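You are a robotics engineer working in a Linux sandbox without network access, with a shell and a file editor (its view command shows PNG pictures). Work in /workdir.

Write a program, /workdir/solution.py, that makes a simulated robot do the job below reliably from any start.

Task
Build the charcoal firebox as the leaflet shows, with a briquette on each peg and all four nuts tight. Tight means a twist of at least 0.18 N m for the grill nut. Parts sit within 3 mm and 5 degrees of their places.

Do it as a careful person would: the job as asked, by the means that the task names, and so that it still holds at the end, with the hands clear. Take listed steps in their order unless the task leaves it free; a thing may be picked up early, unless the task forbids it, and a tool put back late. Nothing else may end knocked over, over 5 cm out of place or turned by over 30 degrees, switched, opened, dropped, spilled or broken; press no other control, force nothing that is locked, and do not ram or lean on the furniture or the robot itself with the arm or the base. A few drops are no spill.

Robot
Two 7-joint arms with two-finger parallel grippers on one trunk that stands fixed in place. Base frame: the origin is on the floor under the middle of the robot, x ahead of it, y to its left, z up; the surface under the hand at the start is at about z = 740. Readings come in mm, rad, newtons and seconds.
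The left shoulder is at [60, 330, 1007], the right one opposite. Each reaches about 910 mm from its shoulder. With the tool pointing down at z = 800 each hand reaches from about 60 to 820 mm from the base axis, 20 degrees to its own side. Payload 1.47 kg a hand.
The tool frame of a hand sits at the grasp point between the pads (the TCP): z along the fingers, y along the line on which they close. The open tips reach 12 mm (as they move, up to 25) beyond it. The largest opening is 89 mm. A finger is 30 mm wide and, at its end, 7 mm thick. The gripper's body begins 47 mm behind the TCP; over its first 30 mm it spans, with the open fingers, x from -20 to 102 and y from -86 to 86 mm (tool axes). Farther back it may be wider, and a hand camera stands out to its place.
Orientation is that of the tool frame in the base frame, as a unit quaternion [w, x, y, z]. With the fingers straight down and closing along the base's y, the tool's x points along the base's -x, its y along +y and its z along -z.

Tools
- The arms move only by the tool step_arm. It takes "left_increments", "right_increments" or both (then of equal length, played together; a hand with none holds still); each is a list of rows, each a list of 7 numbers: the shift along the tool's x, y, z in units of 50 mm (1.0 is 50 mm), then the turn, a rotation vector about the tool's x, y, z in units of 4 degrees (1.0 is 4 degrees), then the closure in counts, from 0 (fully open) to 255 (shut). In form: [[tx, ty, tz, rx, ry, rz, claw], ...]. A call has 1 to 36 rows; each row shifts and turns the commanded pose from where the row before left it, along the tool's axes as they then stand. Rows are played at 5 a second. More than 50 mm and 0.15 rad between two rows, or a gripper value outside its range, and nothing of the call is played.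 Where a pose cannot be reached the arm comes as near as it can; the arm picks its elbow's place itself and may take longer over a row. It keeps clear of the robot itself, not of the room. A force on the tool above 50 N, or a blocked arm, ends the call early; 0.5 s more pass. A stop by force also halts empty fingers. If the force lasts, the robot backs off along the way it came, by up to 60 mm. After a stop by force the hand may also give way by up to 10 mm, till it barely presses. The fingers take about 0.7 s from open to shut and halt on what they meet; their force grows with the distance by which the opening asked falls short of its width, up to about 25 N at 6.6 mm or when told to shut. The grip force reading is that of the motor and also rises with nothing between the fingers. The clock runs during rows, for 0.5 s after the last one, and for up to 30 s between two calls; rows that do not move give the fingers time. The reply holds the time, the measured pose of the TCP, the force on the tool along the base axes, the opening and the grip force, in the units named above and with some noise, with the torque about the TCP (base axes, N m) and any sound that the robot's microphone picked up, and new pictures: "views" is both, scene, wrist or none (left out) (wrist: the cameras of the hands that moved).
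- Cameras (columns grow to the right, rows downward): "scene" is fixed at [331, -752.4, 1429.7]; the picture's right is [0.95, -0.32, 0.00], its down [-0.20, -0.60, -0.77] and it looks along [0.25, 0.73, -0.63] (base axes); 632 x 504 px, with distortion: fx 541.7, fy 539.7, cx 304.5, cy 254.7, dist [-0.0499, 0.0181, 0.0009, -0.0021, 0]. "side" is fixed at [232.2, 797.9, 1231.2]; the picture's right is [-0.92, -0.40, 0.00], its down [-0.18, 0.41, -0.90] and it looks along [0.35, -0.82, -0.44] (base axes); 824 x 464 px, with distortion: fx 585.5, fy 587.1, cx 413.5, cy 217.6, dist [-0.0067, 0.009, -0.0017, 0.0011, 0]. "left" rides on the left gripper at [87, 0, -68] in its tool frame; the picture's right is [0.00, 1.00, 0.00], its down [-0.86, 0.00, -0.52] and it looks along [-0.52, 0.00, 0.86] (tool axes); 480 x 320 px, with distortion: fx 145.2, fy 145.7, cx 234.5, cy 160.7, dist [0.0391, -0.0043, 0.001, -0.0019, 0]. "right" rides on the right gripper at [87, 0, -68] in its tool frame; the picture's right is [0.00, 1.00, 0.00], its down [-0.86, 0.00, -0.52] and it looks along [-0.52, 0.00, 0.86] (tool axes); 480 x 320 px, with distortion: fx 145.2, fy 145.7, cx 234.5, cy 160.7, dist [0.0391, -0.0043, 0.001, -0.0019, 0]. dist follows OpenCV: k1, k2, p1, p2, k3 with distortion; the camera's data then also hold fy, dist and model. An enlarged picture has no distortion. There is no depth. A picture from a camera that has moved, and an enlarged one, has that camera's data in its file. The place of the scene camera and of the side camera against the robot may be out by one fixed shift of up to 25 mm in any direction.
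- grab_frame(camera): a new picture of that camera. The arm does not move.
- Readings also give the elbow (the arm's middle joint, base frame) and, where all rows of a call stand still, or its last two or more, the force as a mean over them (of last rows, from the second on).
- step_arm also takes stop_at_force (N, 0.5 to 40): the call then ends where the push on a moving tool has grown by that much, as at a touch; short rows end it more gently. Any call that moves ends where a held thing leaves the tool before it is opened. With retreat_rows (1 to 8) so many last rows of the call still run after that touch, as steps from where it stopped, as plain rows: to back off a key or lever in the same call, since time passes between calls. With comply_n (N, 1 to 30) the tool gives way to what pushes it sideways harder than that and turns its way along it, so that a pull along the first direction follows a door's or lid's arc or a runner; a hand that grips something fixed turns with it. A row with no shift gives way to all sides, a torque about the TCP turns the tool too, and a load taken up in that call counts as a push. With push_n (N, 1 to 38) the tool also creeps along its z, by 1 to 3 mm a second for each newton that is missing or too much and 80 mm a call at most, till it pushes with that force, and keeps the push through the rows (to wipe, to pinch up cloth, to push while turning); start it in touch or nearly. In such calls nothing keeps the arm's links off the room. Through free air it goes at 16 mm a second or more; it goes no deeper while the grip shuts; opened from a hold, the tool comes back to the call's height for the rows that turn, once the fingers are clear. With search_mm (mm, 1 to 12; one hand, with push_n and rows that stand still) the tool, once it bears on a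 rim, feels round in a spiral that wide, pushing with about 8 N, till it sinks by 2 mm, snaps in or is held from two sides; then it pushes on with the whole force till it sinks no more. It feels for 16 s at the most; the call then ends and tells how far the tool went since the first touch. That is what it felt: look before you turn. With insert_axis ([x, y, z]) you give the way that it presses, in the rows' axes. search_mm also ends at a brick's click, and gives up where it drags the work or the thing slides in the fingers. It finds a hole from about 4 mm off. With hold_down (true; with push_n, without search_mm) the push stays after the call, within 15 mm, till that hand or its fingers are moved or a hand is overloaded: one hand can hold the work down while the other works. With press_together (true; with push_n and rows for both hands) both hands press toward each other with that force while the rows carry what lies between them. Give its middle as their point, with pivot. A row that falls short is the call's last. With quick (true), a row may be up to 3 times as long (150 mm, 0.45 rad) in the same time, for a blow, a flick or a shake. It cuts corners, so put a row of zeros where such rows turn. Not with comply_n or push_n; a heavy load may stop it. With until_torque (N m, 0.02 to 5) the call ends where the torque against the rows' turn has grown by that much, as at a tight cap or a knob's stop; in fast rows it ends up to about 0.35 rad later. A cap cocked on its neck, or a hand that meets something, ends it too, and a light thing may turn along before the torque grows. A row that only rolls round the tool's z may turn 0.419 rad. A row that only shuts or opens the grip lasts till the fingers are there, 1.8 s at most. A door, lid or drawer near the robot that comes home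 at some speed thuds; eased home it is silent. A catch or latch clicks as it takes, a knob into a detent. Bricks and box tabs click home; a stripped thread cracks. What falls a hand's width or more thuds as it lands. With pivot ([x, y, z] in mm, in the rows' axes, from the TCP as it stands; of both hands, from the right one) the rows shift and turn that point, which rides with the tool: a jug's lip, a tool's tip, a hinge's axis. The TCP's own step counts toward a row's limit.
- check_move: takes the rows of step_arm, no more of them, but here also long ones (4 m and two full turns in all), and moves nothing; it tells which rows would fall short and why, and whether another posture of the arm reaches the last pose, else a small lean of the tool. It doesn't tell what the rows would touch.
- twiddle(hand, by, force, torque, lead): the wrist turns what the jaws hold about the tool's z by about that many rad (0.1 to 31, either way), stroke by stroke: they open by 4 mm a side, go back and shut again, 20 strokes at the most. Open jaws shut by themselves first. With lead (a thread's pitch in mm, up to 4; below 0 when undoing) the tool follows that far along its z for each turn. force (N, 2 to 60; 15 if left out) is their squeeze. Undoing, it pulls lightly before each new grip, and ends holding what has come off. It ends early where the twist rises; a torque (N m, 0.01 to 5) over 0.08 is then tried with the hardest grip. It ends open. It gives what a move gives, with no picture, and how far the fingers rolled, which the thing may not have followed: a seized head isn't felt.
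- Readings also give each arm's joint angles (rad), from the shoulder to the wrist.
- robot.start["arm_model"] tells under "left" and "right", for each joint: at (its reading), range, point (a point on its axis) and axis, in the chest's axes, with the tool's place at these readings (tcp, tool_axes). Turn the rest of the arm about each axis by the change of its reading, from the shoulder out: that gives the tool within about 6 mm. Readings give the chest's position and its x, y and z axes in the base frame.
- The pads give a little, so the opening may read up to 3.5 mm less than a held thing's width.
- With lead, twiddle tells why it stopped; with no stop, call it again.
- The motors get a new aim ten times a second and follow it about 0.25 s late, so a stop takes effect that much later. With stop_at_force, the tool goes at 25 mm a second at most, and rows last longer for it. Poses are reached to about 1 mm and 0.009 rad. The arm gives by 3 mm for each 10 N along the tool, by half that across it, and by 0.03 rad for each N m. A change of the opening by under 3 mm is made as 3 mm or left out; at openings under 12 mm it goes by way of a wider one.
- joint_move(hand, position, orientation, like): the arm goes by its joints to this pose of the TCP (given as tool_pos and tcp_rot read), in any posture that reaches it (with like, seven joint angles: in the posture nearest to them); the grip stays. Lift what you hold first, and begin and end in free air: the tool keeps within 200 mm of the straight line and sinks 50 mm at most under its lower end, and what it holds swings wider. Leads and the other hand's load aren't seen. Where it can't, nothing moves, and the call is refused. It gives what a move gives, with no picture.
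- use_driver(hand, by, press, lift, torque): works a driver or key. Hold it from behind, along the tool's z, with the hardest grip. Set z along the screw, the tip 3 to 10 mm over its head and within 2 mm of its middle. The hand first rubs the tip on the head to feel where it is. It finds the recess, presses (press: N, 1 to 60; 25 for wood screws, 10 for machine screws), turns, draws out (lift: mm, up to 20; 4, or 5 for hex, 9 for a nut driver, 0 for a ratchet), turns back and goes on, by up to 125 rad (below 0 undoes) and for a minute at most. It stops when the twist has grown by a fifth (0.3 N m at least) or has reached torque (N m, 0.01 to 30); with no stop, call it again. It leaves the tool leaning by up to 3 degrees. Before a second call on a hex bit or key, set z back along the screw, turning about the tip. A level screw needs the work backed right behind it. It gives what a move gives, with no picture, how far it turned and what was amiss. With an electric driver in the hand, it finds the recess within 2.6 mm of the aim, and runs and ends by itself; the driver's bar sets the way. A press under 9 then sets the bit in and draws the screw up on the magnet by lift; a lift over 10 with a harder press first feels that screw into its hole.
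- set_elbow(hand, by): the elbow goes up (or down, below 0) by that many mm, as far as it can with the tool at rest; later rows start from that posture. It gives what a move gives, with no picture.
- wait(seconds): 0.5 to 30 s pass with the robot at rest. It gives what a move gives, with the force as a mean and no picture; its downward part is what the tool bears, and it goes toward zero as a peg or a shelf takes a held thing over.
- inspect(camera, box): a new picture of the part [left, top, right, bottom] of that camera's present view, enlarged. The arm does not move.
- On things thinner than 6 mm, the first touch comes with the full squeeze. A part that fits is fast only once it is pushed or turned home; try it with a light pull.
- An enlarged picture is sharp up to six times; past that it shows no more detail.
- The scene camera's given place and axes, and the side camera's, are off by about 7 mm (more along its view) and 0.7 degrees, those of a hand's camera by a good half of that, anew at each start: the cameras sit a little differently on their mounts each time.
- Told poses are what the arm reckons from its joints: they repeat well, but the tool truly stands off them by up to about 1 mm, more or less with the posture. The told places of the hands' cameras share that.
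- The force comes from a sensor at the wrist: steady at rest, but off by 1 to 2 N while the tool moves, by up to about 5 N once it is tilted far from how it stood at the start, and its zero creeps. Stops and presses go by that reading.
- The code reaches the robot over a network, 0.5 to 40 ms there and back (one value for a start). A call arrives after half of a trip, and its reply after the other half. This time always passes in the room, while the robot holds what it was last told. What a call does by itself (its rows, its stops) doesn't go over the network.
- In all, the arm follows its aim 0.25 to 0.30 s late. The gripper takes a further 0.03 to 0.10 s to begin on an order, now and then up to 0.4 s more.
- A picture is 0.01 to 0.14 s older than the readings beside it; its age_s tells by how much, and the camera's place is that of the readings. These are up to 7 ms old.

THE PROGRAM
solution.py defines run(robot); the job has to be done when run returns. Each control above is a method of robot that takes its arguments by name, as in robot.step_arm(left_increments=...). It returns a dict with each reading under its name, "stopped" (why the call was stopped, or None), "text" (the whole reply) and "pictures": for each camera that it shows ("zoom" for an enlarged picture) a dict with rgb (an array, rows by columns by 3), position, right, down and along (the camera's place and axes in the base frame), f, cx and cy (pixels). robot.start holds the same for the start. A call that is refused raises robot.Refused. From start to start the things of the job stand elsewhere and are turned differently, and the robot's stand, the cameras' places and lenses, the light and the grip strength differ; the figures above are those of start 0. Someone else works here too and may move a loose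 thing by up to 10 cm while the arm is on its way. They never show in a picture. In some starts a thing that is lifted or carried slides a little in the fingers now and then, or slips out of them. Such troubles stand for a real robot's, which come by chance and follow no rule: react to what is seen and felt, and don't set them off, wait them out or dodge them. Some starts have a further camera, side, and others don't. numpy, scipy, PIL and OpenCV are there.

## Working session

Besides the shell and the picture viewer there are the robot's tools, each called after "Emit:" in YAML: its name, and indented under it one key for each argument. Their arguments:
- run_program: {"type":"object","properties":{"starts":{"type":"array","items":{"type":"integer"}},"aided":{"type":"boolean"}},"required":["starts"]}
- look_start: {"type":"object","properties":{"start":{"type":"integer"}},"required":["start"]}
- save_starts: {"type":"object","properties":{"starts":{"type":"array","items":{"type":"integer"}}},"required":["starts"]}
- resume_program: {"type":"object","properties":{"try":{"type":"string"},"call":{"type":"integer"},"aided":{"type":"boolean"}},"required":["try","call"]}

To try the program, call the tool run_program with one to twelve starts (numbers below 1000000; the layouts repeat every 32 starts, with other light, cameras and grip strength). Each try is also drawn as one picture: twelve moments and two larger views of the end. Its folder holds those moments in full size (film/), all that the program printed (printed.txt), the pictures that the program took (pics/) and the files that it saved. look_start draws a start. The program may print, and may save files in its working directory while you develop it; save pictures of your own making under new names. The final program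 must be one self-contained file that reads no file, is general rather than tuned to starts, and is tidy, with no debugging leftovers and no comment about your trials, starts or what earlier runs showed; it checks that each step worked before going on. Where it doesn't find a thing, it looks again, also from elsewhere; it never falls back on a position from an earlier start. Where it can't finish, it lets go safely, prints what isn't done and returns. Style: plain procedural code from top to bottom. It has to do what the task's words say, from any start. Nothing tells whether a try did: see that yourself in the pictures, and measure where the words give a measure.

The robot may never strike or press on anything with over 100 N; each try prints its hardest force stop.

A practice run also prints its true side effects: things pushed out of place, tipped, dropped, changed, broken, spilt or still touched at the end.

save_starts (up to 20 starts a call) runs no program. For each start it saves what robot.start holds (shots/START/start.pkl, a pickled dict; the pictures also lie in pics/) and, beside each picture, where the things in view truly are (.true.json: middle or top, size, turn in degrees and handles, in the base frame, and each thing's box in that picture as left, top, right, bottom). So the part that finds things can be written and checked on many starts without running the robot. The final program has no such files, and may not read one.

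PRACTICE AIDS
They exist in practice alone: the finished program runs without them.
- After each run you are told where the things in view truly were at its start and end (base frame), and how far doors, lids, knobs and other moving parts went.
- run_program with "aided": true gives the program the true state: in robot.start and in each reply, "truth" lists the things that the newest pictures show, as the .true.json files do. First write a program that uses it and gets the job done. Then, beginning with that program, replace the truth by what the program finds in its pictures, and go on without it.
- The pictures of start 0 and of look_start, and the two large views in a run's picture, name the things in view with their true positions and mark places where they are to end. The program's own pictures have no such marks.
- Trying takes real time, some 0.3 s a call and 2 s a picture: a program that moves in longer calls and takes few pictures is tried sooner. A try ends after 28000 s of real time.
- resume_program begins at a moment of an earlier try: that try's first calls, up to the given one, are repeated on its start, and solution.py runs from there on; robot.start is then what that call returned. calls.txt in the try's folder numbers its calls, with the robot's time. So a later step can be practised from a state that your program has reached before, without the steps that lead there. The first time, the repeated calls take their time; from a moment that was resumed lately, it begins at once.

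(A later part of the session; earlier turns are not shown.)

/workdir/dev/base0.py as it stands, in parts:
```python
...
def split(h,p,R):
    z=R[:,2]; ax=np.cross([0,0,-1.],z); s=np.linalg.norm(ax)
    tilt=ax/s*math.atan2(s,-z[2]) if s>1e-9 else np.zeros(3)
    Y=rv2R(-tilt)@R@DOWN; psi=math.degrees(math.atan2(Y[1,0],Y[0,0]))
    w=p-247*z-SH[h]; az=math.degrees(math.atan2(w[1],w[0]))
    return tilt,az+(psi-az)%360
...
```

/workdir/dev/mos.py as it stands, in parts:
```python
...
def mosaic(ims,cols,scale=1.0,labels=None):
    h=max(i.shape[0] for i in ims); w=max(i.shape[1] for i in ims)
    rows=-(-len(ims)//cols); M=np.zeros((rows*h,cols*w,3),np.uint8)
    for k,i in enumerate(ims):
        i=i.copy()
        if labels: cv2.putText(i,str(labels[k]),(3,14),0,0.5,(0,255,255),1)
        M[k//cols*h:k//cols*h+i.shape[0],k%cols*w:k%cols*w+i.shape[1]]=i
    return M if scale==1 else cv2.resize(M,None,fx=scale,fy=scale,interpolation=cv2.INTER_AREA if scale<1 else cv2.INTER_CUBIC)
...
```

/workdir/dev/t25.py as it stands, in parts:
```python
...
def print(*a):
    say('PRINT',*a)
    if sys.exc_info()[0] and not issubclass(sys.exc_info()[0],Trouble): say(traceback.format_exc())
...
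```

Emit:
run_program:
  starts: [168,169,170,171,172,173,174,175,176,177]

```text
start 168: the program ran to its end; ended at 2219 s after 978 calls; force stops 0; side effects: none; picture: runs/059_start168/film.png
truly, at the start (base frame, mm): cast iron hearth middle [591.0, 126.0, 755.0], turned -92.0 degrees; corner post middle [588.0, 251.0, 810.0], turned -90.0 degrees; corner post middle [650.0, 251.0, 810.0], turned -90.0 degrees; corner post middle [712.0, 251.0, 810.0], turned -90.0 degrees; corner post middle [774.0, 251.0, 810.0], turned -90.0 degrees; side panel middle [682.0, 401.0, 792.0], turned -90.0 degrees; side panel middle [730.0, 401.0, 792.0], turned -90.0 degrees; side panel middle [778.0, 401.0, 792.0], turned -90.0 degrees; front panel middle [629.0, 401.0, 792.0], turned -90.0 degrees; draft slide middle [396.0, 422.0, 744.0], turned -96.0 degrees; ash pan middle [547.0, -50.0, 756.0], turned 115.0 degrees; fire grate middle [512.0, -185.0, 763.0], turned 85.0 degrees; hex briquette middle [693.0, -268.0, 768.0], turned 148.0 degrees; hex briquette middle [651.0, -201.0, 768.0], turned -72.0 degrees; hex briquette middle [493.0, -327.0, 760.0], turned -124.0 degrees; hex briquette middle [798.0, -203.0, 765.0], turned -123.0 degrees
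truly, at the end (base frame, mm): cast iron hearth middle [534.0, 128.0, 755.0], turned -92.0 degrees; corner post middle [591.0, 66.0, 812.0], turned -96.0 degrees; corner post middle [596.0, 186.0, 812.0], turned -96.0 degrees; corner post middle [472.0, 70.0, 812.0], turned -95.0 degrees; corner post middle [476.0, 191.0, 812.0], turned -96.0 degrees; side panel middle [594.0, 126.0, 810.0], turned 88.0 degrees; side panel middle [531.0, 69.0, 810.0], turned 178.0 degrees; side panel middle [536.0, 189.0, 810.0], turned 178.0 degrees; front panel middle [471.0, 131.0, 810.0], turned -92.0 degrees; draft slide middle [463.0, 131.0, 797.0], turned -92.0 degrees; ash pan middle [535.0, 128.0, 774.0], turned 88.0 degrees; fire grate middle [534.0, 128.0, 793.0], turned 87.0 degrees; hex briquette middle [508.0, 103.0, 806.0], turned 149.0 degrees; hex briquette middle [560.0, 150.0, 806.0], turned -152.0 degrees; hex briquette middle [558.0, 102.0, 806.0], turned -92.0 degrees; hex briquette middle [510.0, 154.0, 806.0], turned -152.0 degrees
Looking again, as the briquette slipped out of the fingers.
The firebox is built and its four nuts are tight.

start 169: the program ran to its end; ended at 1917 s after 799 calls; force stops 0; side effects: none; picture: runs/059_start169/film.png
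truly, at the start (base frame, mm): cast iron hearth middle [572.0, -57.0, 755.0], turned -95.0 degrees; corner post middle [587.0, 110.0, 810.0], turned -90.0 degrees; corner post middle [649.0, 110.0, 810.0], turned -90.0 degrees; corner post middle [711.0, 110.0, 810.0], turned -90.0 degrees; corner post middle [773.0, 110.0, 810.0], turned -90.0 degrees; side panel middle [679.0, 260.0, 792.0], turned -90.0 degrees; side panel middle [727.0, 260.0, 792.0], turned -90.0 degrees; side panel middle [775.0, 260.0, 792.0], turned -90.0 degrees; front panel middle [628.0, 260.0, 792.0], turned -90.0 degrees; draft slide middle [564.0, 362.0, 747.0], turned 87.0 degrees; ash pan middle [541.0, -207.0, 756.0], turned -93.0 degrees; fire grate middle [500.0, -324.0, 763.0], turned -175.0 degrees; hex briquette middle [704.0, -454.0, 768.0], turned 50.0 degrees; hex briquette middle [532.0, -486.0, 756.0], turned 4.0 degrees; hex briquette middle [609.0, -363.0, 768.0], turned 116.0 degrees; hex briquette middle [700.0, -382.0, 768.0], turned -102.0 degrees
truly, at the end (base frame, mm): cast iron hearth middle [543.0, -12.0, 755.0], turned -96.0 degrees; corner post middle [597.0, -77.0, 812.0], turned -99.0 degrees; corner post middle [608.0, 42.0, 812.0], turned -99.0 degrees; corner post middle [477.0, -66.0, 812.0], turned -99.0 degrees; corner post middle [489.0, 54.0, 812.0], turned 171.0 degrees; side panel middle [603.0, -17.0, 810.0], turned -95.0 degrees; side panel middle [537.0, -71.0, 810.0], turned -5.0 degrees; side panel middle [549.0, 48.0, 810.0], turned -5.0 degrees; front panel middle [481.0, -6.0, 810.0], turned -95.0 degrees; draft slide middle [472.0, -5.0, 797.0], turned -95.0 degrees; ash pan middle [543.0, -12.0, 774.0], turned -95.0 degrees;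 fire grate middle [543.0, -12.0, 793.0], turned -95.0 degrees; hex briquette middle [521.0, 16.0, 806.0], turned 85.0 degrees; hex briquette middle [566.0, -39.0, 806.0], turned 85.0 degrees; hex briquette middle [570.0, 11.0, 806.0], turned 144.0 degrees; hex briquette middle [517.0, -35.0, 806.0], turned -94.0 degrees
Looking again, as the slide slipped out of the fingers.
The firebox is built and its four nuts are tight.

start 170: the program ran to its end; ended at 2036 s after 827 calls; force stops 0; side effects: none; picture: runs/059_start170/film.png
truly, at the start (base frame, mm): cast iron hearth middle [606.0, 11.0, 755.0], turned -108.0 degrees; corner post middle [580.0, 155.0, 810.0], turned -90.0 degrees; corner post middle [642.0, 155.0, 810.0], turned -90.0 degrees; corner post middle [704.0, 155.0, 810.0], turned -90.0 degrees; corner post middle [766.0, 155.0, 810.0], turned -90.0 degrees; side panel middle [672.0, 305.0, 792.0], turned -90.0 degrees; side panel middle [720.0, 305.0, 792.0], turned -90.0 degrees; side panel middle [767.0, 305.0, 792.0], turned -90.0 degrees; front panel middle [621.0, 305.0, 792.0], turned -90.0 degrees; draft slide middle [586.0, 422.0, 747.0], turned -87.0 degrees; ash pan middle [537.0, -155.0, 756.0], turned -90.0 degrees; fire grate middle [537.0, -276.0, 766.0], turned -90.0 degrees; hex briquette middle [563.0, -366.0, 768.0], turned -8.0 degrees; hex briquette middle [634.0, -335.0, 768.0], turned -165.0 degrees; hex briquette middle [563.0, -428.0, 760.0], turned 115.0 degrees; hex briquette middle [807.0, -284.0, 764.0], turned -20.0 degrees
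truly, at the end (base frame, mm): cast iron hearth middle [535.0, 24.0, 755.0], turned -109.0 degrees; corner post middle [572.0, -52.0, 812.0], turned -113.0 degrees; corner post middle [612.0, 61.0, 812.0], turned -113.0 degrees; corner post middle [459.0, -13.0, 812.0], turned -113.0 degrees; corner post middle [498.0, 100.0, 812.0], turned -113.0 degrees; side panel middle [592.0, 4.0, 810.0], turned -109.0 degrees; side panel middle [516.0, -33.0, 810.0], turned -18.0 degrees; side panel middle [555.0, 81.0, 810.0], turned -18.0 degrees; front panel middle [476.0, 44.0, 810.0], turned -109.0 degrees; draft slide middle [469.0, 47.0, 797.0], turned -109.0 degrees; ash pan middle [535.0, 24.0, 774.0], turned -109.0 degrees; fire grate middle [535.0, 24.0, 793.0], turned -109.0 degrees; hex briquette middle [551.0, -7.0, 806.0], turned 11.0 degrees; hex briquette middle [503.0, 9.0, 806.0], turned -169.0 degrees; hex briquette middle [568.0, 39.0, 806.0], turned -169.0 degrees; hex briquette middle [519.0, 56.0, 806.0], turned -109.0 degrees
The firebox is built and its four nuts are tight.

start 171: the program ran to its end; ended at 1921 s after 790 calls; force stops 0; side effects: none; picture: runs/059_start171/film.png
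truly, at the start (base frame, mm): cast iron hearth middle [582.0, 184.0, 755.0], turned -91.0 degrees; corner post middle [580.0, 305.0, 810.0], turned -90.0 degrees; corner post middle [642.0, 305.0, 810.0], turned -90.0 degrees; corner post middle [704.0, 305.0, 810.0], turned -90.0 degrees; corner post middle [766.0, 305.0, 810.0], turned -90.0 degrees; side panel middle [672.0, 455.0, 792.0], turned -90.0 degrees; side panel middle [720.0, 455.0, 792.0], turned -90.0 degrees; side panel middle [768.0, 455.0, 792.0], turned -90.0 degrees; front panel middle [621.0, 455.0, 792.0], turned -90.0 degrees; draft slide middle [593.0, 603.0, 744.0], turned -43.0 degrees; ash pan middle [494.0, 4.0, 756.0], turned 70.0 degrees; fire grate middle [537.0, -126.0, 766.0], turned -90.0 degrees; hex briquette middle [473.0, -227.0, 765.0], turned 52.0 degrees; hex briquette middle [672.0, -277.0, 760.0], turned 177.0 degrees; hex briquette middle [805.0, -171.0, 764.0], turned 96.0 degrees; hex briquette middle [596.0, -227.0, 768.0], turned 43.0 degrees
truly, at the end (base frame, mm): cast iron hearth middle [537.0, 185.0, 755.0], turned -91.0 degrees; corner post middle [596.0, 124.0, 812.0], turned -95.0 degrees; corner post middle [598.0, 244.0, 812.0], turned -95.0 degrees; corner post middle [477.0, 126.0, 812.0], turned -94.0 degrees; corner post middle [478.0, 245.0, 812.0], turned -95.0 degrees; side panel middle [597.0, 183.0, 810.0], turned 89.0 degrees; side panel middle [537.0, 125.0, 810.0], turned 180.0 degrees; side panel middle [538.0, 245.0, 810.0], turned 180.0 degrees; front panel middle [475.0, 185.0, 810.0], turned -90.0 degrees; draft slide middle [467.0, 186.0, 797.0], turned -90.0 degrees; ash pan middle [537.0, 184.0, 774.0], turned 89.0 degrees;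 fire grate middle [537.0, 184.0, 793.0], turned -91.0 degrees; hex briquette middle [562.0, 159.0, 806.0], turned 90.0 degrees; hex briquette middle [512.0, 161.0, 806.0], turned 149.0 degrees; hex briquette middle [512.0, 210.0, 806.0], turned 89.0 degrees; hex briquette middle [563.0, 210.0, 806.0], turned 89.0 degrees
The firebox is built and its four nuts are tight.

start 172: the program ran to its end; ended at 2158 s after 985 calls; force stops 0; side effects: none; picture: runs/059_start172/film.png
truly, at the start (base frame, mm): cast iron hearth middle [574.0, 61.0, 755.0], turned -99.0 degrees; corner post middle [598.0, 194.0, 810.0], turned -90.0 degrees; corner post middle [660.0, 194.0, 810.0], turned -90.0 degrees; corner post middle [722.0, 195.0, 810.0], turned -90.0 degrees; corner post middle [784.0, 195.0, 810.0], turned -90.0 degrees; side panel middle [689.0, 344.0, 792.0], turned -90.0 degrees; side panel middle [737.0, 345.0, 792.0], turned -90.0 degrees; side panel middle [785.0, 345.0, 792.0], turned -90.0 degrees; front panel middle [639.0, 344.0, 792.0], turned -90.0 degrees; draft slide middle [518.0, 317.0, 752.0], turned -74.0 degrees; ash pan middle [526.0, -102.0, 756.0], turned -88.0 degrees; fire grate middle [481.0, -231.0, 763.0], turned 73.0 degrees; hex briquette middle [448.0, -332.0, 756.0], turned -90.0 degrees; hex briquette middle [657.0, -367.0, 760.0], turned -75.0 degrees; hex briquette middle [618.0, -278.0, 768.0], turned 103.0 degrees; hex briquette middle [770.0, -259.0, 768.0], turned -179.0 degrees
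truly, at the end (base frame, mm): cast iron hearth middle [533.0, 75.0, 755.0], turned -99.0 degrees; corner post middle [582.0, 6.0, 812.0], turned -103.0 degrees; corner post middle [601.0, 125.0, 812.0], turned -103.0 degrees; corner post middle [464.0, 26.0, 812.0], turned -103.0 degrees; corner post middle [483.0, 144.0, 812.0], turned 167.0 degrees; side panel middle [592.0, 65.0, 810.0], turned 81.0 degrees; side panel middle [523.0, 16.0, 810.0], turned 171.0 degrees; side panel middle [542.0, 135.0, 810.0], turned 171.0 degrees; front panel middle [471.0, 85.0, 810.0], turned -99.0 degrees; draft slide middle [463.0, 86.0, 797.0], turned -99.0 degrees; ash pan middle [533.0, 75.0, 774.0], turned -100.0 degrees; fire grate middle [533.0, 75.0, 793.0], turned 81.0 degrees; hex briquette middle [554.0, 45.0, 806.0], turned 140.0 degrees; hex briquette middle [503.0, 53.0, 806.0], turned -99.0 degrees; hex briquette middle [561.0, 96.0, 806.0], turned 140.0 degrees; hex briquette middle [512.0, 104.0, 806.0], turned 140.0 degrees
Trying again, as the left hand fell short of its goal.
Trying again, as the left hand fell short of its goal.
Trying again, as the left hand fell short of its goal.
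Trying again, as the left hand fell short of its goal.
The firebox is built and its four nuts are tight.

start 173: the program ran to its end; ended at 2009 s after 878 calls; force stops 0; side effects: none; picture: runs/059_start173/film.png
truly, at the start (base frame, mm): cast iron hearth middle [675.0, 123.0, 755.0], turned -172.0 degrees; corner post middle [580.0, 255.0, 810.0], turned -90.0 degrees; corner post middle [642.0, 255.0, 810.0], turned -90.0 degrees; corner post middle [704.0, 255.0, 810.0], turned -90.0 degrees; corner post middle [766.0, 255.0, 810.0], turned -90.0 degrees; side panel middle [672.0, 405.0, 792.0], turned -90.0 degrees; side panel middle [720.0, 405.0, 792.0], turned -90.0 degrees; side panel middle [768.0, 405.0, 792.0], turned -90.0 degrees; front panel middle [621.0, 405.0, 792.0], turned -90.0 degrees; draft slide middle [561.0, 381.0, 757.0], turned -64.0 degrees; ash pan middle [504.0, -36.0, 756.0], turned 54.0 degrees; fire grate middle [485.0, -180.0, 763.0], turned 22.0 degrees; hex briquette middle [781.0, -324.0, 760.0], turned -86.0 degrees; hex briquette middle [504.0, -301.0, 765.0], turned -104.0 degrees; hex briquette middle [589.0, -302.0, 764.0], turned 26.0 degrees; hex briquette middle [730.0, -270.0, 768.0], turned 178.0 degrees
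truly, at the end (base frame, mm): cast iron hearth middle [541.0, 115.0, 755.0], turned -170.0 degrees; corner post middle [611.0, 67.0, 812.0], turned -82.0 degrees; corner post middle [589.0, 185.0, 812.0], turned -83.0 degrees; corner post middle [493.0, 45.0, 812.0], turned -83.0 degrees; corner post middle [471.0, 163.0, 812.0], turned -84.0 degrees; side panel middle [600.0, 126.0, 810.0], turned 101.0 degrees; side panel middle [552.0, 56.0, 810.0], turned -169.0 degrees; side panel middle [530.0, 174.0, 810.0], turned -169.0 degrees; front panel middle [480.0, 103.0, 810.0], turned -79.0 degrees; draft slide middle [472.0, 102.0, 797.0], turned -79.0 degrees; ash pan middle [541.0, 115.0, 774.0], turned 101.0 degrees; fire grate middle [541.0, 115.0, 793.0], turned 11.0 degrees; hex briquette middle [513.0, 135.0, 806.0], turned -140.0 degrees; hex briquette middle [571.0, 96.0, 806.0], turned -79.0 degrees; hex briquette middle [561.0, 144.0, 806.0], turned 101.0 degrees; hex briquette middle [522.0, 87.0, 806.0], turned 160.0 degrees
Looking again, as the nut is not under the hand.
The firebox is built and its four nuts are tight.

start 174: the program ran to its end; ended at 1903 s after 805 calls; force stops 0; side effects: none; picture: runs/059_start174/film.png
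truly, at the start (base frame, mm): cast iron hearth middle [662.0, -35.0, 755.0], turned -100.0 degrees; corner post middle [630.0, 105.0, 810.0], turned -90.0 degrees; corner post middle [692.0, 105.0, 810.0], turned -90.0 degrees; corner post middle [754.0, 105.0, 810.0], turned -90.0 degrees; corner post middle [816.0, 105.0, 810.0], turned -90.0 degrees; side panel middle [722.0, 255.0, 792.0], turned -90.0 degrees; side panel middle [770.0, 255.0, 792.0], turned -90.0 degrees; side panel middle [818.0, 255.0, 792.0], turned -90.0 degrees; front panel middle [671.0, 255.0, 792.0], turned -90.0 degrees; draft slide middle [618.0, 255.0, 773.0], turned -90.0 degrees; ash pan middle [538.0, -202.0, 756.0], turned 163.0 degrees; fire grate middle [538.0, -348.0, 763.0], turned 15.0 degrees; hex briquette middle [547.0, -479.0, 756.0], turned -2.0 degrees; hex briquette middle [781.0, -478.0, 760.0], turned 159.0 degrees; hex briquette middle [670.0, -478.0, 760.0], turned 42.0 degrees; hex briquette middle [737.0, -355.0, 768.0], turned -107.0 degrees
truly, at the end (base frame, mm): cast iron hearth middle [535.0, -25.0, 755.0], turned -103.0 degrees; corner post middle [580.0, -96.0, 812.0], turned -106.0 degrees; corner post middle [607.0, 20.0, 812.0], turned -106.0 degrees; corner post middle [463.0, -70.0, 812.0], turned -107.0 degrees; corner post middle [490.0, 47.0, 812.0], turned 163.0 degrees; side panel middle [593.0, -38.0, 810.0], turned -102.0 degrees; side panel middle [521.0, -83.0, 810.0], turned -12.0 degrees; side panel middle [548.0, 34.0, 810.0], turned -12.0 degrees; front panel middle [474.0, -11.0, 810.0], turned -103.0 degrees; draft slide middle [466.0, -8.0, 797.0], turned -103.0 degrees; ash pan middle [535.0, -25.0, 774.0], turned 167.0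 degrees; fire grate middle [535.0, -24.0, 793.0], turned 77.0 degrees; hex briquette middle [554.0, -53.0, 806.0], turned 17.0 degrees; hex briquette middle [516.0, 5.0, 806.0], turned -163.0 degrees; hex briquette middle [565.0, -5.0, 806.0], turned 77.0 degrees; hex briquette middle [506.0, -42.0, 806.0], turned -103.0 degrees
The firebox is built and its four nuts are tight.

start 175: the program ran to its end; ended at 2032 s after 881 calls; force stops 0; side effects: none; picture: runs/059_start175/film.png
truly, at the start (base frame, mm): cast iron hearth middle [682.0, 0.0, 755.0], turned -85.0 degrees; corner post middle [630.0, 155.0, 810.0], turned -90.0 degrees; corner post middle [692.0, 155.0, 810.0], turned -90.0 degrees; corner post middle [754.0, 155.0, 810.0], turned -90.0 degrees; corner post middle [816.0, 155.0, 810.0], turned -90.0 degrees; side panel middle [722.0, 305.0, 792.0], turned -90.0 degrees; side panel middle [770.0, 305.0, 792.0], turned -90.0 degrees; side panel middle [817.0, 305.0, 792.0], turned -90.0 degrees; front panel middle [671.0, 305.0, 792.0], turned -90.0 degrees; draft slide middle [568.0, 338.0, 752.0], turned -179.0 degrees; ash pan middle [558.0, -144.0, 756.0], turned 1.0 degrees; fire grate middle [596.0, -268.0, 766.0], turned -81.0 degrees; hex briquette middle [589.0, -374.0, 768.0], turned 166.0 degrees; hex briquette middle [668.0, -428.0, 760.0], turned -111.0 degrees; hex briquette middle [530.0, -415.0, 760.0], turned 64.0 degrees; hex briquette middle [727.0, -308.0, 768.0], turned 71.0 degrees
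truly, at the end (base frame, mm): cast iron hearth middle [561.0, -9.0, 755.0], turned -86.0 degrees; corner post middle [625.0, -65.0, 812.0], turned -89.0 degrees; corner post middle [617.0, 55.0, 812.0], turned -90.0 degrees; corner post middle [505.0, -74.0, 812.0], turned -180.0 degrees; corner post middle [497.0, 46.0, 812.0], turned -90.0 degrees; side panel middle [621.0, -5.0, 810.0], turned -85.0 degrees; side panel middle [566.0, -69.0, 810.0], turned 5.0 degrees; side panel middle [557.0, 51.0, 810.0], turned 5.0 degrees; front panel middle [498.0, -14.0, 810.0], turned -85.0 degrees; draft slide middle [490.0, -15.0, 797.0], turned -85.0 degrees; ash pan middle [562.0, -9.0, 774.0], turned 4.0 degrees; fire grate middle [562.0, -9.0, 793.0], turned 4.0 degrees; hex briquette middle [584.0, 18.0, 806.0], turned -146.0 degrees; hex briquette middle [538.0, -37.0, 806.0], turned -85.0 degrees; hex briquette middle [588.0, -32.0, 806.0], turned 94.0 degrees; hex briquette middle [535.0, 14.0, 806.0], turned 95.0 degrees
Looking again, as the post is not under the hand.
The firebox is built and its four nuts are tight.

start 176: the program ran to its end; ended at 4266 s after 1677 calls; force stops 0; side effects: none; picture: runs/059_start176/film.png
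truly, at the start (base frame, mm): cast iron hearth middle [662.0, -60.0, 755.0], turned -92.0 degrees; corner post middle [580.0, 105.0, 810.0], turned -90.0 degrees; corner post middle [642.0, 105.0, 810.0], turned -90.0 degrees; corner post middle [704.0, 105.0, 810.0], turned -90.0 degrees; corner post middle [766.0, 105.0, 810.0], turned -90.0 degrees; side panel middle [672.0, 255.0, 792.0], turned -90.0 degrees; side panel middle [720.0, 255.0, 792.0], turned -90.0 degrees; side panel middle [768.0, 255.0, 792.0], turned -90.0 degrees; front panel middle [621.0, 255.0, 792.0], turned -90.0 degrees; draft slide middle [352.0, 262.0, 744.0], turned -132.0 degrees; ash pan middle [534.0, -227.0, 756.0], turned -86.0 degrees; fire grate middle [543.0, -348.0, 766.0], turned -86.0 degrees; hex briquette middle [637.0, -372.0, 768.0], turned 57.0 degrees; hex briquette middle [629.0, -436.0, 768.0], turned 1.0 degrees; hex briquette middle [777.0, -439.0, 768.0], turned 83.0 degrees; hex briquette middle [477.0, -457.0, 760.0], turned -117.0 degrees
truly, at the end (base frame, mm): cast iron hearth middle [535.0, -57.0, 755.0], turned -95.0 degrees; corner post middle [589.0, -122.0, 812.0], turned -99.0 degrees; corner post middle [600.0, -2.0, 812.0], turned -99.0 degrees; corner post middle [470.0, -111.0, 812.0], turned -99.0 degrees; corner post middle [481.0, 8.0, 812.0], turned -99.0 degrees; side panel middle [595.0, -62.0, 810.0], turned -95.0 degrees; side panel middle [530.0, -116.0, 810.0], turned -5.0 degrees; side panel middle [540.0, 3.0, 810.0], turned -5.0 degrees; front panel middle [473.0, -51.0, 810.0], turned -95.0 degrees; draft slide middle [465.0, -51.0, 797.0], turned -95.0 degrees; ash pan middle [535.0, -57.0, 774.0], turned -95.0 degrees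; fire grate middle [536.0, -58.0, 793.0], turned -6.0 degrees; hex briquette middle [509.0, -82.0, 806.0], turned 24.0 degrees; hex briquette middle [563.0, -34.0, 806.0], turned 85.0 degrees; hex briquette middle [514.0, -30.0, 806.0], turned 85.0 degrees; hex briquette middle [560.0, -84.0, 806.0], turned -37.0 degrees
Looking again, as the briquette slipped out of the fingers.
Trying again, as the front panel has turned in the fingers.
Looking again, as the slide is not under the hand.
Looking again, as the slide is not under the hand.
Looking again, as the slide is not under the hand.
Looking again, as the slide is not under the hand.
Looking again, as the slide is not under the hand.
The firebox is built and its four nuts are tight.

start 177: the program ran to its end; ended at 1973 s after 832 calls; force stops 0; side effects: none; picture: runs/059_start177/film.png
truly, at the start (base frame, mm): cast iron hearth middle [624.0, -46.0, 755.0], turned -79.0 degrees; corner post middle [595.0, 118.0, 810.0], turned -88.0 degrees; corner post middle [657.0, 120.0, 810.0], turned -88.0 degrees; corner post middle [719.0, 123.0, 810.0], turned -88.0 degrees; corner post middle [781.0, 125.0, 810.0], turned -88.0 degrees; side panel middle [681.0, 271.0, 792.0], turned -88.0 degrees; side panel middle [729.0, 273.0, 792.0], turned -88.0 degrees; side panel middle [777.0, 275.0, 792.0], turned -88.0 degrees; front panel middle [631.0, 270.0, 792.0], turned -88.0 degrees; draft slide middle [569.0, 287.0, 757.0], turned -151.0 degrees; ash pan middle [532.0, -247.0, 756.0], turned -15.0 degrees; fire grate middle [475.0, -367.0, 763.0], turned 89.0 degrees; hex briquette middle [554.0, -477.0, 760.0], turned -90.0 degrees; hex briquette middle [698.0, -456.0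, 765.0], turned -5.0 degrees; hex briquette middle [764.0, -358.0, 768.0], turned 171.0 degrees; hex briquette middle [581.0, -367.0, 768.0], turned 72.0 degrees
truly, at the end (base frame, mm): cast iron hearth middle [538.0, -57.0, 755.0], turned -80.0 degrees; corner post middle [607.0, -105.0, 812.0], turned -84.0 degrees; corner post middle [586.0, 13.0, 812.0], turned -84.0 degrees; corner post middle [489.0, -126.0, 812.0], turned -174.0 degrees; corner post middle [469.0, -8.0, 812.0], turned -173.0 degrees; side panel middle [597.0, -46.0, 810.0], turned -79.0 degrees; side panel middle [548.0, -116.0, 810.0], turned 10.0 degrees; side panel middle [527.0, 2.0, 810.0], turned 10.0 degrees; front panel middle [476.0, -68.0, 810.0], turned -80.0 degrees; draft slide middle [468.0, -70.0, 797.0], turned -80.0 degrees; ash pan middle [539.0, -57.0, 774.0], turned 10.0 degrees; fire grate middle [538.0, -57.0, 793.0], turned -170.0 degrees; hex briquette middle [568.0, -77.0, 806.0], turned -80.0 degrees; hex briquette middle [518.0, -86.0, 806.0], turned 40.0 degrees; hex briquette middle [510.0, -35.0, 806.0], turned 161.0 degrees; hex briquette middle [558.0, -27.0, 806.0], turned 160.0 degrees
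The firebox is built and its four nuts are tight.
```

```bash
cd /workdir && cmp solution.py pics/solution_059.py && echo same && wc -l solution.py && ls runs | tail -14 && ls runs/059_start168 runs/059_start168/film && ls runs/059_start168/pics | tail -8 && cat dev/pk.py && cat dev/mos.py
```

```text
same
2518 solution.py
058_start124
058_start125
058_start126
058_start127
059_start168
059_start169
059_start170
059_start171
059_start172
059_start173
059_start174
059_start175
059_start176
059_start177
runs/059_start168:
calls.txt
film
film.png
pics
printed.txt
solution.py

runs/059_start168/film:
00_0s.png
01_53s.png
02_124s.png
03_199s.png
04_321s.png
05_496s.png
06_682s.png
07_937s.png
08_1156s.png
09_1504s.png
10_1820s.png
11_2219s.png
990_zoom.json
990_zoom.png
992_zoom.json
992_zoom.png
994_zoom.json
994_zoom.png
996_zoom.json
996_zoom.png
"""pk.py RUN call1 call2 ... : mosaic of the pictures taken at these inspect calls of a clean run"""
import sys,cv2,glob,numpy as np
sys.path.insert(0,'/workdir/dev')
from mos import mosaic
run=sys.argv[1]
ins=[int(l.split()[0]) for l in open('/workdir/runs/%s/calls.txt'%run) if 'inspect' in l]
fs=sorted(glob.glob('/workdir/runs/%s/pics/*zoom*.png'%run),key=lambda f:int(f.split('/')[-1].split('_')[0]))
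want=[]
for a in sys.argv[2:]:
    if '-' in a: lo,hi=map(int,a.split('-')); want+=[n for n in ins if lo<=n<=hi]
    else: want.append(int(a))
ims=[]
for n in want:
    im=(255*(cv2.imread(fs[ins.index(n)])/255.)**.6).astype(np.uint8); im=cv2.resize(im,(330,int(330*im.shape[0]/im.shape[1])),interpolation=cv2.INTER_AREA)
    cv2.putText(im,str(n),(3,16),0,0.6,(0,255,255),2); ims.append(im)
print(len(ins),len(fs))
cv2.imwrite('/workdir/pics/a.png',mosaic(ims,4))
import sys,cv2,numpy as np
def mosaic(ims,cols,scale=1.0,labels=None):
    h=max(i.shape[0] for i in ims); w=max(i.shape[1] for i in ims)
    rows=-(-len(ims)//cols); M=np.zeros((rows*h,cols*w,3),np.uint8)
    for k,i in enumerate(ims):
        i=i.copy()
        if labels: cv2.putText(i,str(labels[k]),(3,14),0,0.5,(0,255,255),1)
        M[k//cols*h:k//cols*h+i.shape[0],k%cols*w:k%cols*w+i.shape[1]]=i
    return M if scale==1 else cv2.resize(M,None,fx=scale,fy=scale,interpolation=cv2.INTER_AREA if scale<1 else cv2.INTER_CUBIC)
if __name__=='__main__':
    out,cols,scale=sys.argv[1],int(sys.argv[2]),float(sys.argv[3]); fs=sys.argv[4:]
    cv2.imwrite(out,mosaic([cv2.imread(f) for f in fs],cols,scale,[f.split('/')[-1][:-4] for f in fs]))
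```

View /workdir/runs/059_start168/film.png

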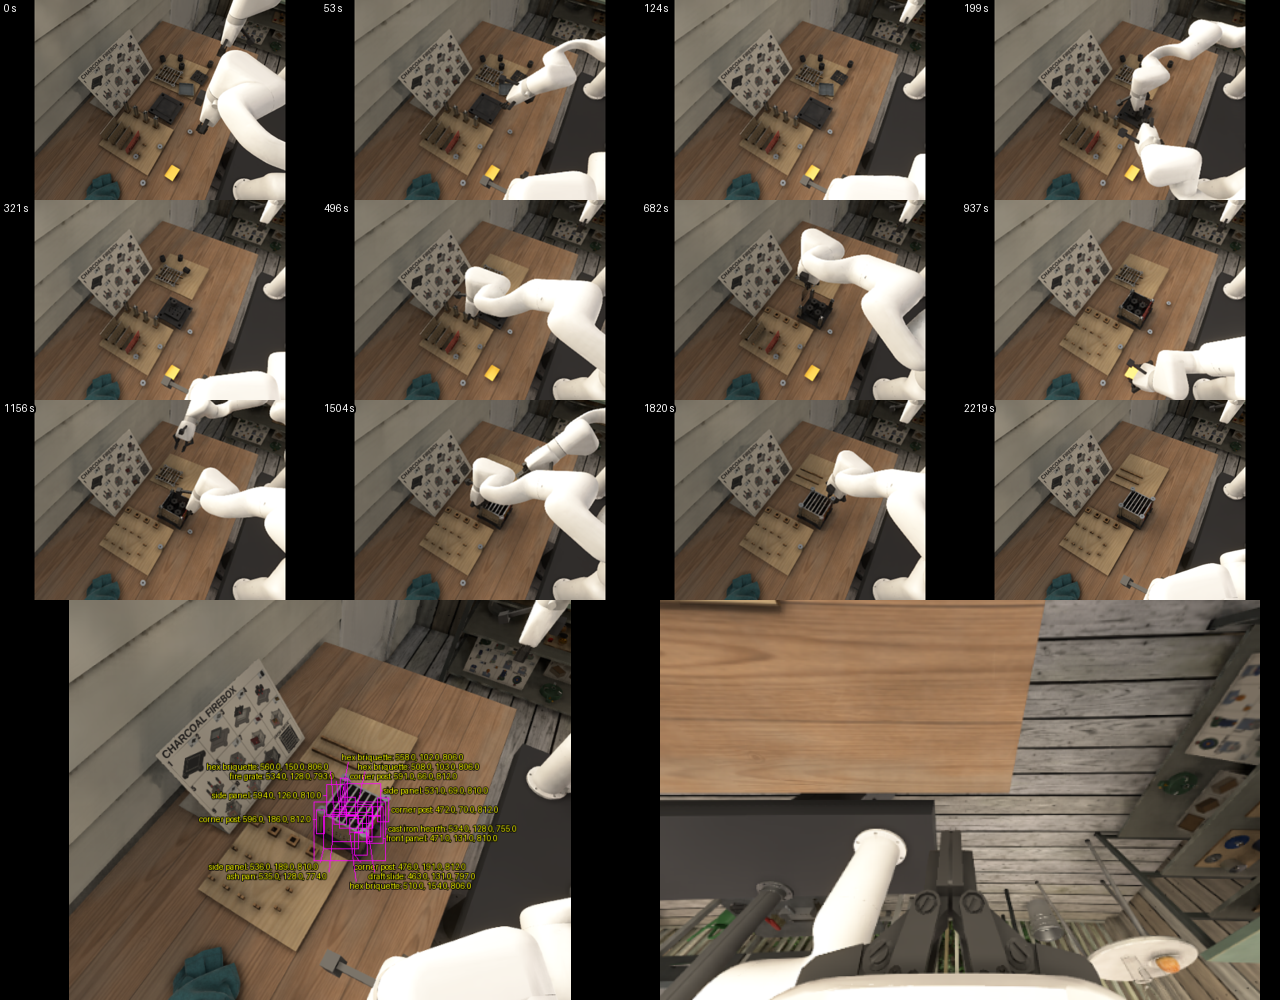

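```bash
cd /workdir && python -c "
import cv2
print(cv2.imread('runs/059_start168/film.png').shape)
print(cv2.imread('runs/059_start168/film/11_2219s.png').shape)
"; for s in 168 169 170 171 172 173 174 175 176 177; do echo == $s; cat runs/059_start$s/printed.txt; tail -3 runs/059_start$s/calls.txt | cut -c1-160; done
```

```text
(1000, 1280, 3)
(400, 640, 3)
== 168
Looking again, as the briquette slipped out of the fingers.
The firebox is built and its four nuts are tight.
976 2209.9 s inspect
977 2217.8 s step_arm
978 2218.8 s step_arm
== 169
Looking again, as the slide slipped out of the fingers.
The firebox is built and its four nuts are tight.
797 1908.6 s inspect
798 1915.9 s step_arm
799 1916.8 s step_arm
== 170
The firebox is built and its four nuts are tight.
825 2033.4 s step_arm
826 2035.3 s set_elbow
827 2036.3 s step_arm
== 171
The firebox is built and its four nuts are tight.
788 1912.5 s inspect
789 1920.2 s step_arm
790 1921.2 s step_arm
== 172
Trying again, as the left hand fell short of its goal.
Trying again, as the left hand fell short of its goal.
Trying again, as the left hand fell short of its goal.
Trying again, as the left hand fell short of its goal.
The firebox is built and its four nuts are tight.
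971 2148.5 s inspect
972 2156.6 s step_arm
973 2157.6 s step_arm
== 173
Looking again, as the nut is not under the hand.
The firebox is built and its four nuts are tight.
876 2000.3 s inspect
877 2008.5 s step_arm
878 2009.4 s step_arm
== 174
The firebox is built and its four nuts are tight.
803 1894.5 s inspect
804 1901.8 s step_arm
805 1902.8 s step_arm
== 175
Looking again, as the post is not under the hand.
The firebox is built and its four nuts are tight.
879 2023.5 s inspect
880 2030.6 s step_arm
881 2031.6 s step_arm
== 176
Looking again, as the briquette slipped out of the fingers.
Trying again, as the front panel has turned in the fingers.
Looking again, as the slide is not under the hand.
Looking again, as the slide is not under the hand.
Looking again, as the slide is not under the hand.
Looking again, as the slide is not under the hand.
Looking again, as the slide is not under the hand.
The firebox is built and its four nuts are tight.
1675 4257.6 s inspect
1676 4264.7 s step_arm
1677 4265.7 s step_arm
== 177
The firebox is built and its four nuts are tight.
830 1964.4 s inspect
831 1971.8 s step_arm
832 1972.7 s step_arm
```

```bash
cd /workdir && cat > dev/ends.py <<'EOF'
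import sys,cv2,glob,numpy as np
sys.path.insert(0,'/workdir/dev')
from mos import mosaic
run=sys.argv[1]; n=int(sys.argv[2]); out=sys.argv[3]
ims=[];labels=[]
for s in sys.argv[4:]:
    fs=sorted(glob.glob('/workdir/runs/%s_start%s/pics/*zoom*.png'%(run,s)),key=lambda f:int(f.split('/')[-1].split('_')[0]))
    for f in fs[-n:]:
        im=(255*(cv2.imread(f)/255.)**.7).astype(np.uint8)
        im=cv2.resize(im,(400,int(400*im.shape[0]/im.shape[1])),interpolation=cv2.INTER_AREA)
        ims.append(im);labels.append(s+':'+f.split('/')[-1][:-9])
cv2.imwrite(out,mosaic(ims,4,1,labels))
EOF
python dev/ends.py 059 4 pics/e1.png 168 169 170; tail -30 runs/059_start168/calls.txt; grep -n "^def " solution.py | tail -40
```

```text
949 1986.2 s step_arm
950 1990.3 s step_arm
951 1990.4 s inspect
952 1990.4 s inspect
953 1993.3 s step_arm
954 1995.8 s step_arm
955 1996.8 s step_arm
956 1998.0 s step_arm
957 1998.0 s inspect
958 1998.1 s inspect
959 2003.1 s step_arm
960 2003.9 s step_arm
961 2005.0 s step_arm
962 2006.6 s step_arm
963 2006.6 s inspect
964 2007.7 s step_arm
965 2009.7 s step_arm
966 2010.9 s step_arm
967 2062.3 s twiddle
968 2122.4 s twiddle
969 2170.1 s twiddle
970 2195.1 s twiddle
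971 2196.3 s step_arm
972 2200.9 s step_arm
973 2200.9 s inspect
974 2209.1 s step_arm
975 2209.9 s step_arm
976 2209.9 s inspect
977 2217.8 s step_arm
978 2218.8 s step_arm
1921:def work_free(part):
1945:def hand_over(giver, goals):
1989:def find_firebox_again(hand):
1998:def find_base_again(hand, base):
2009:def guides_of(name, place):
2015:def guided(pose, guides):
2029:def watch(hand, seat, rise):
2041:def locate(base, parts, pictures, hand, least=0.36):
2075:def check_room(hand, seat):
2084:def line_up(hand, goal):
2115:def lower(hand, entry, seat):
2139:def check_seat(hand, part, base, place, pictures):
2152:def put_in(hand, goal):
2169:def set_down(hand, goal):
2181:def deliver(hand, goal):
2190:def put_back(hand):
2205:def lay_down(hand):
2214:def screw_down(hand):
2224:def side_views(hand, part):
2231:def tighten(nut):
2264:def survey(aside, height):
2269:def calibrate(overview):
2281:def take_stock(aside, height):
2305:def look_everywhere(name, last_seen):
2322:def nearer_hand(part):
2326:def find_again(part):
2338:def lift_clear():
2345:def attempt(step, *arguments):
2368:def move(part, goals):
2389:def standing_in(zone, parts):
2393:def zone_around(points, margin):
2399:def clear_away(zone, parts):
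2405:def free_pull():
2415:def best_hook(shift):
2431:def draw_hearth_near():
2455:def part_at(name, place):
2461:def steps_left():
2466:def advance(name, place):
2488:def do_step(name, place):
2503:def run(robot):
```

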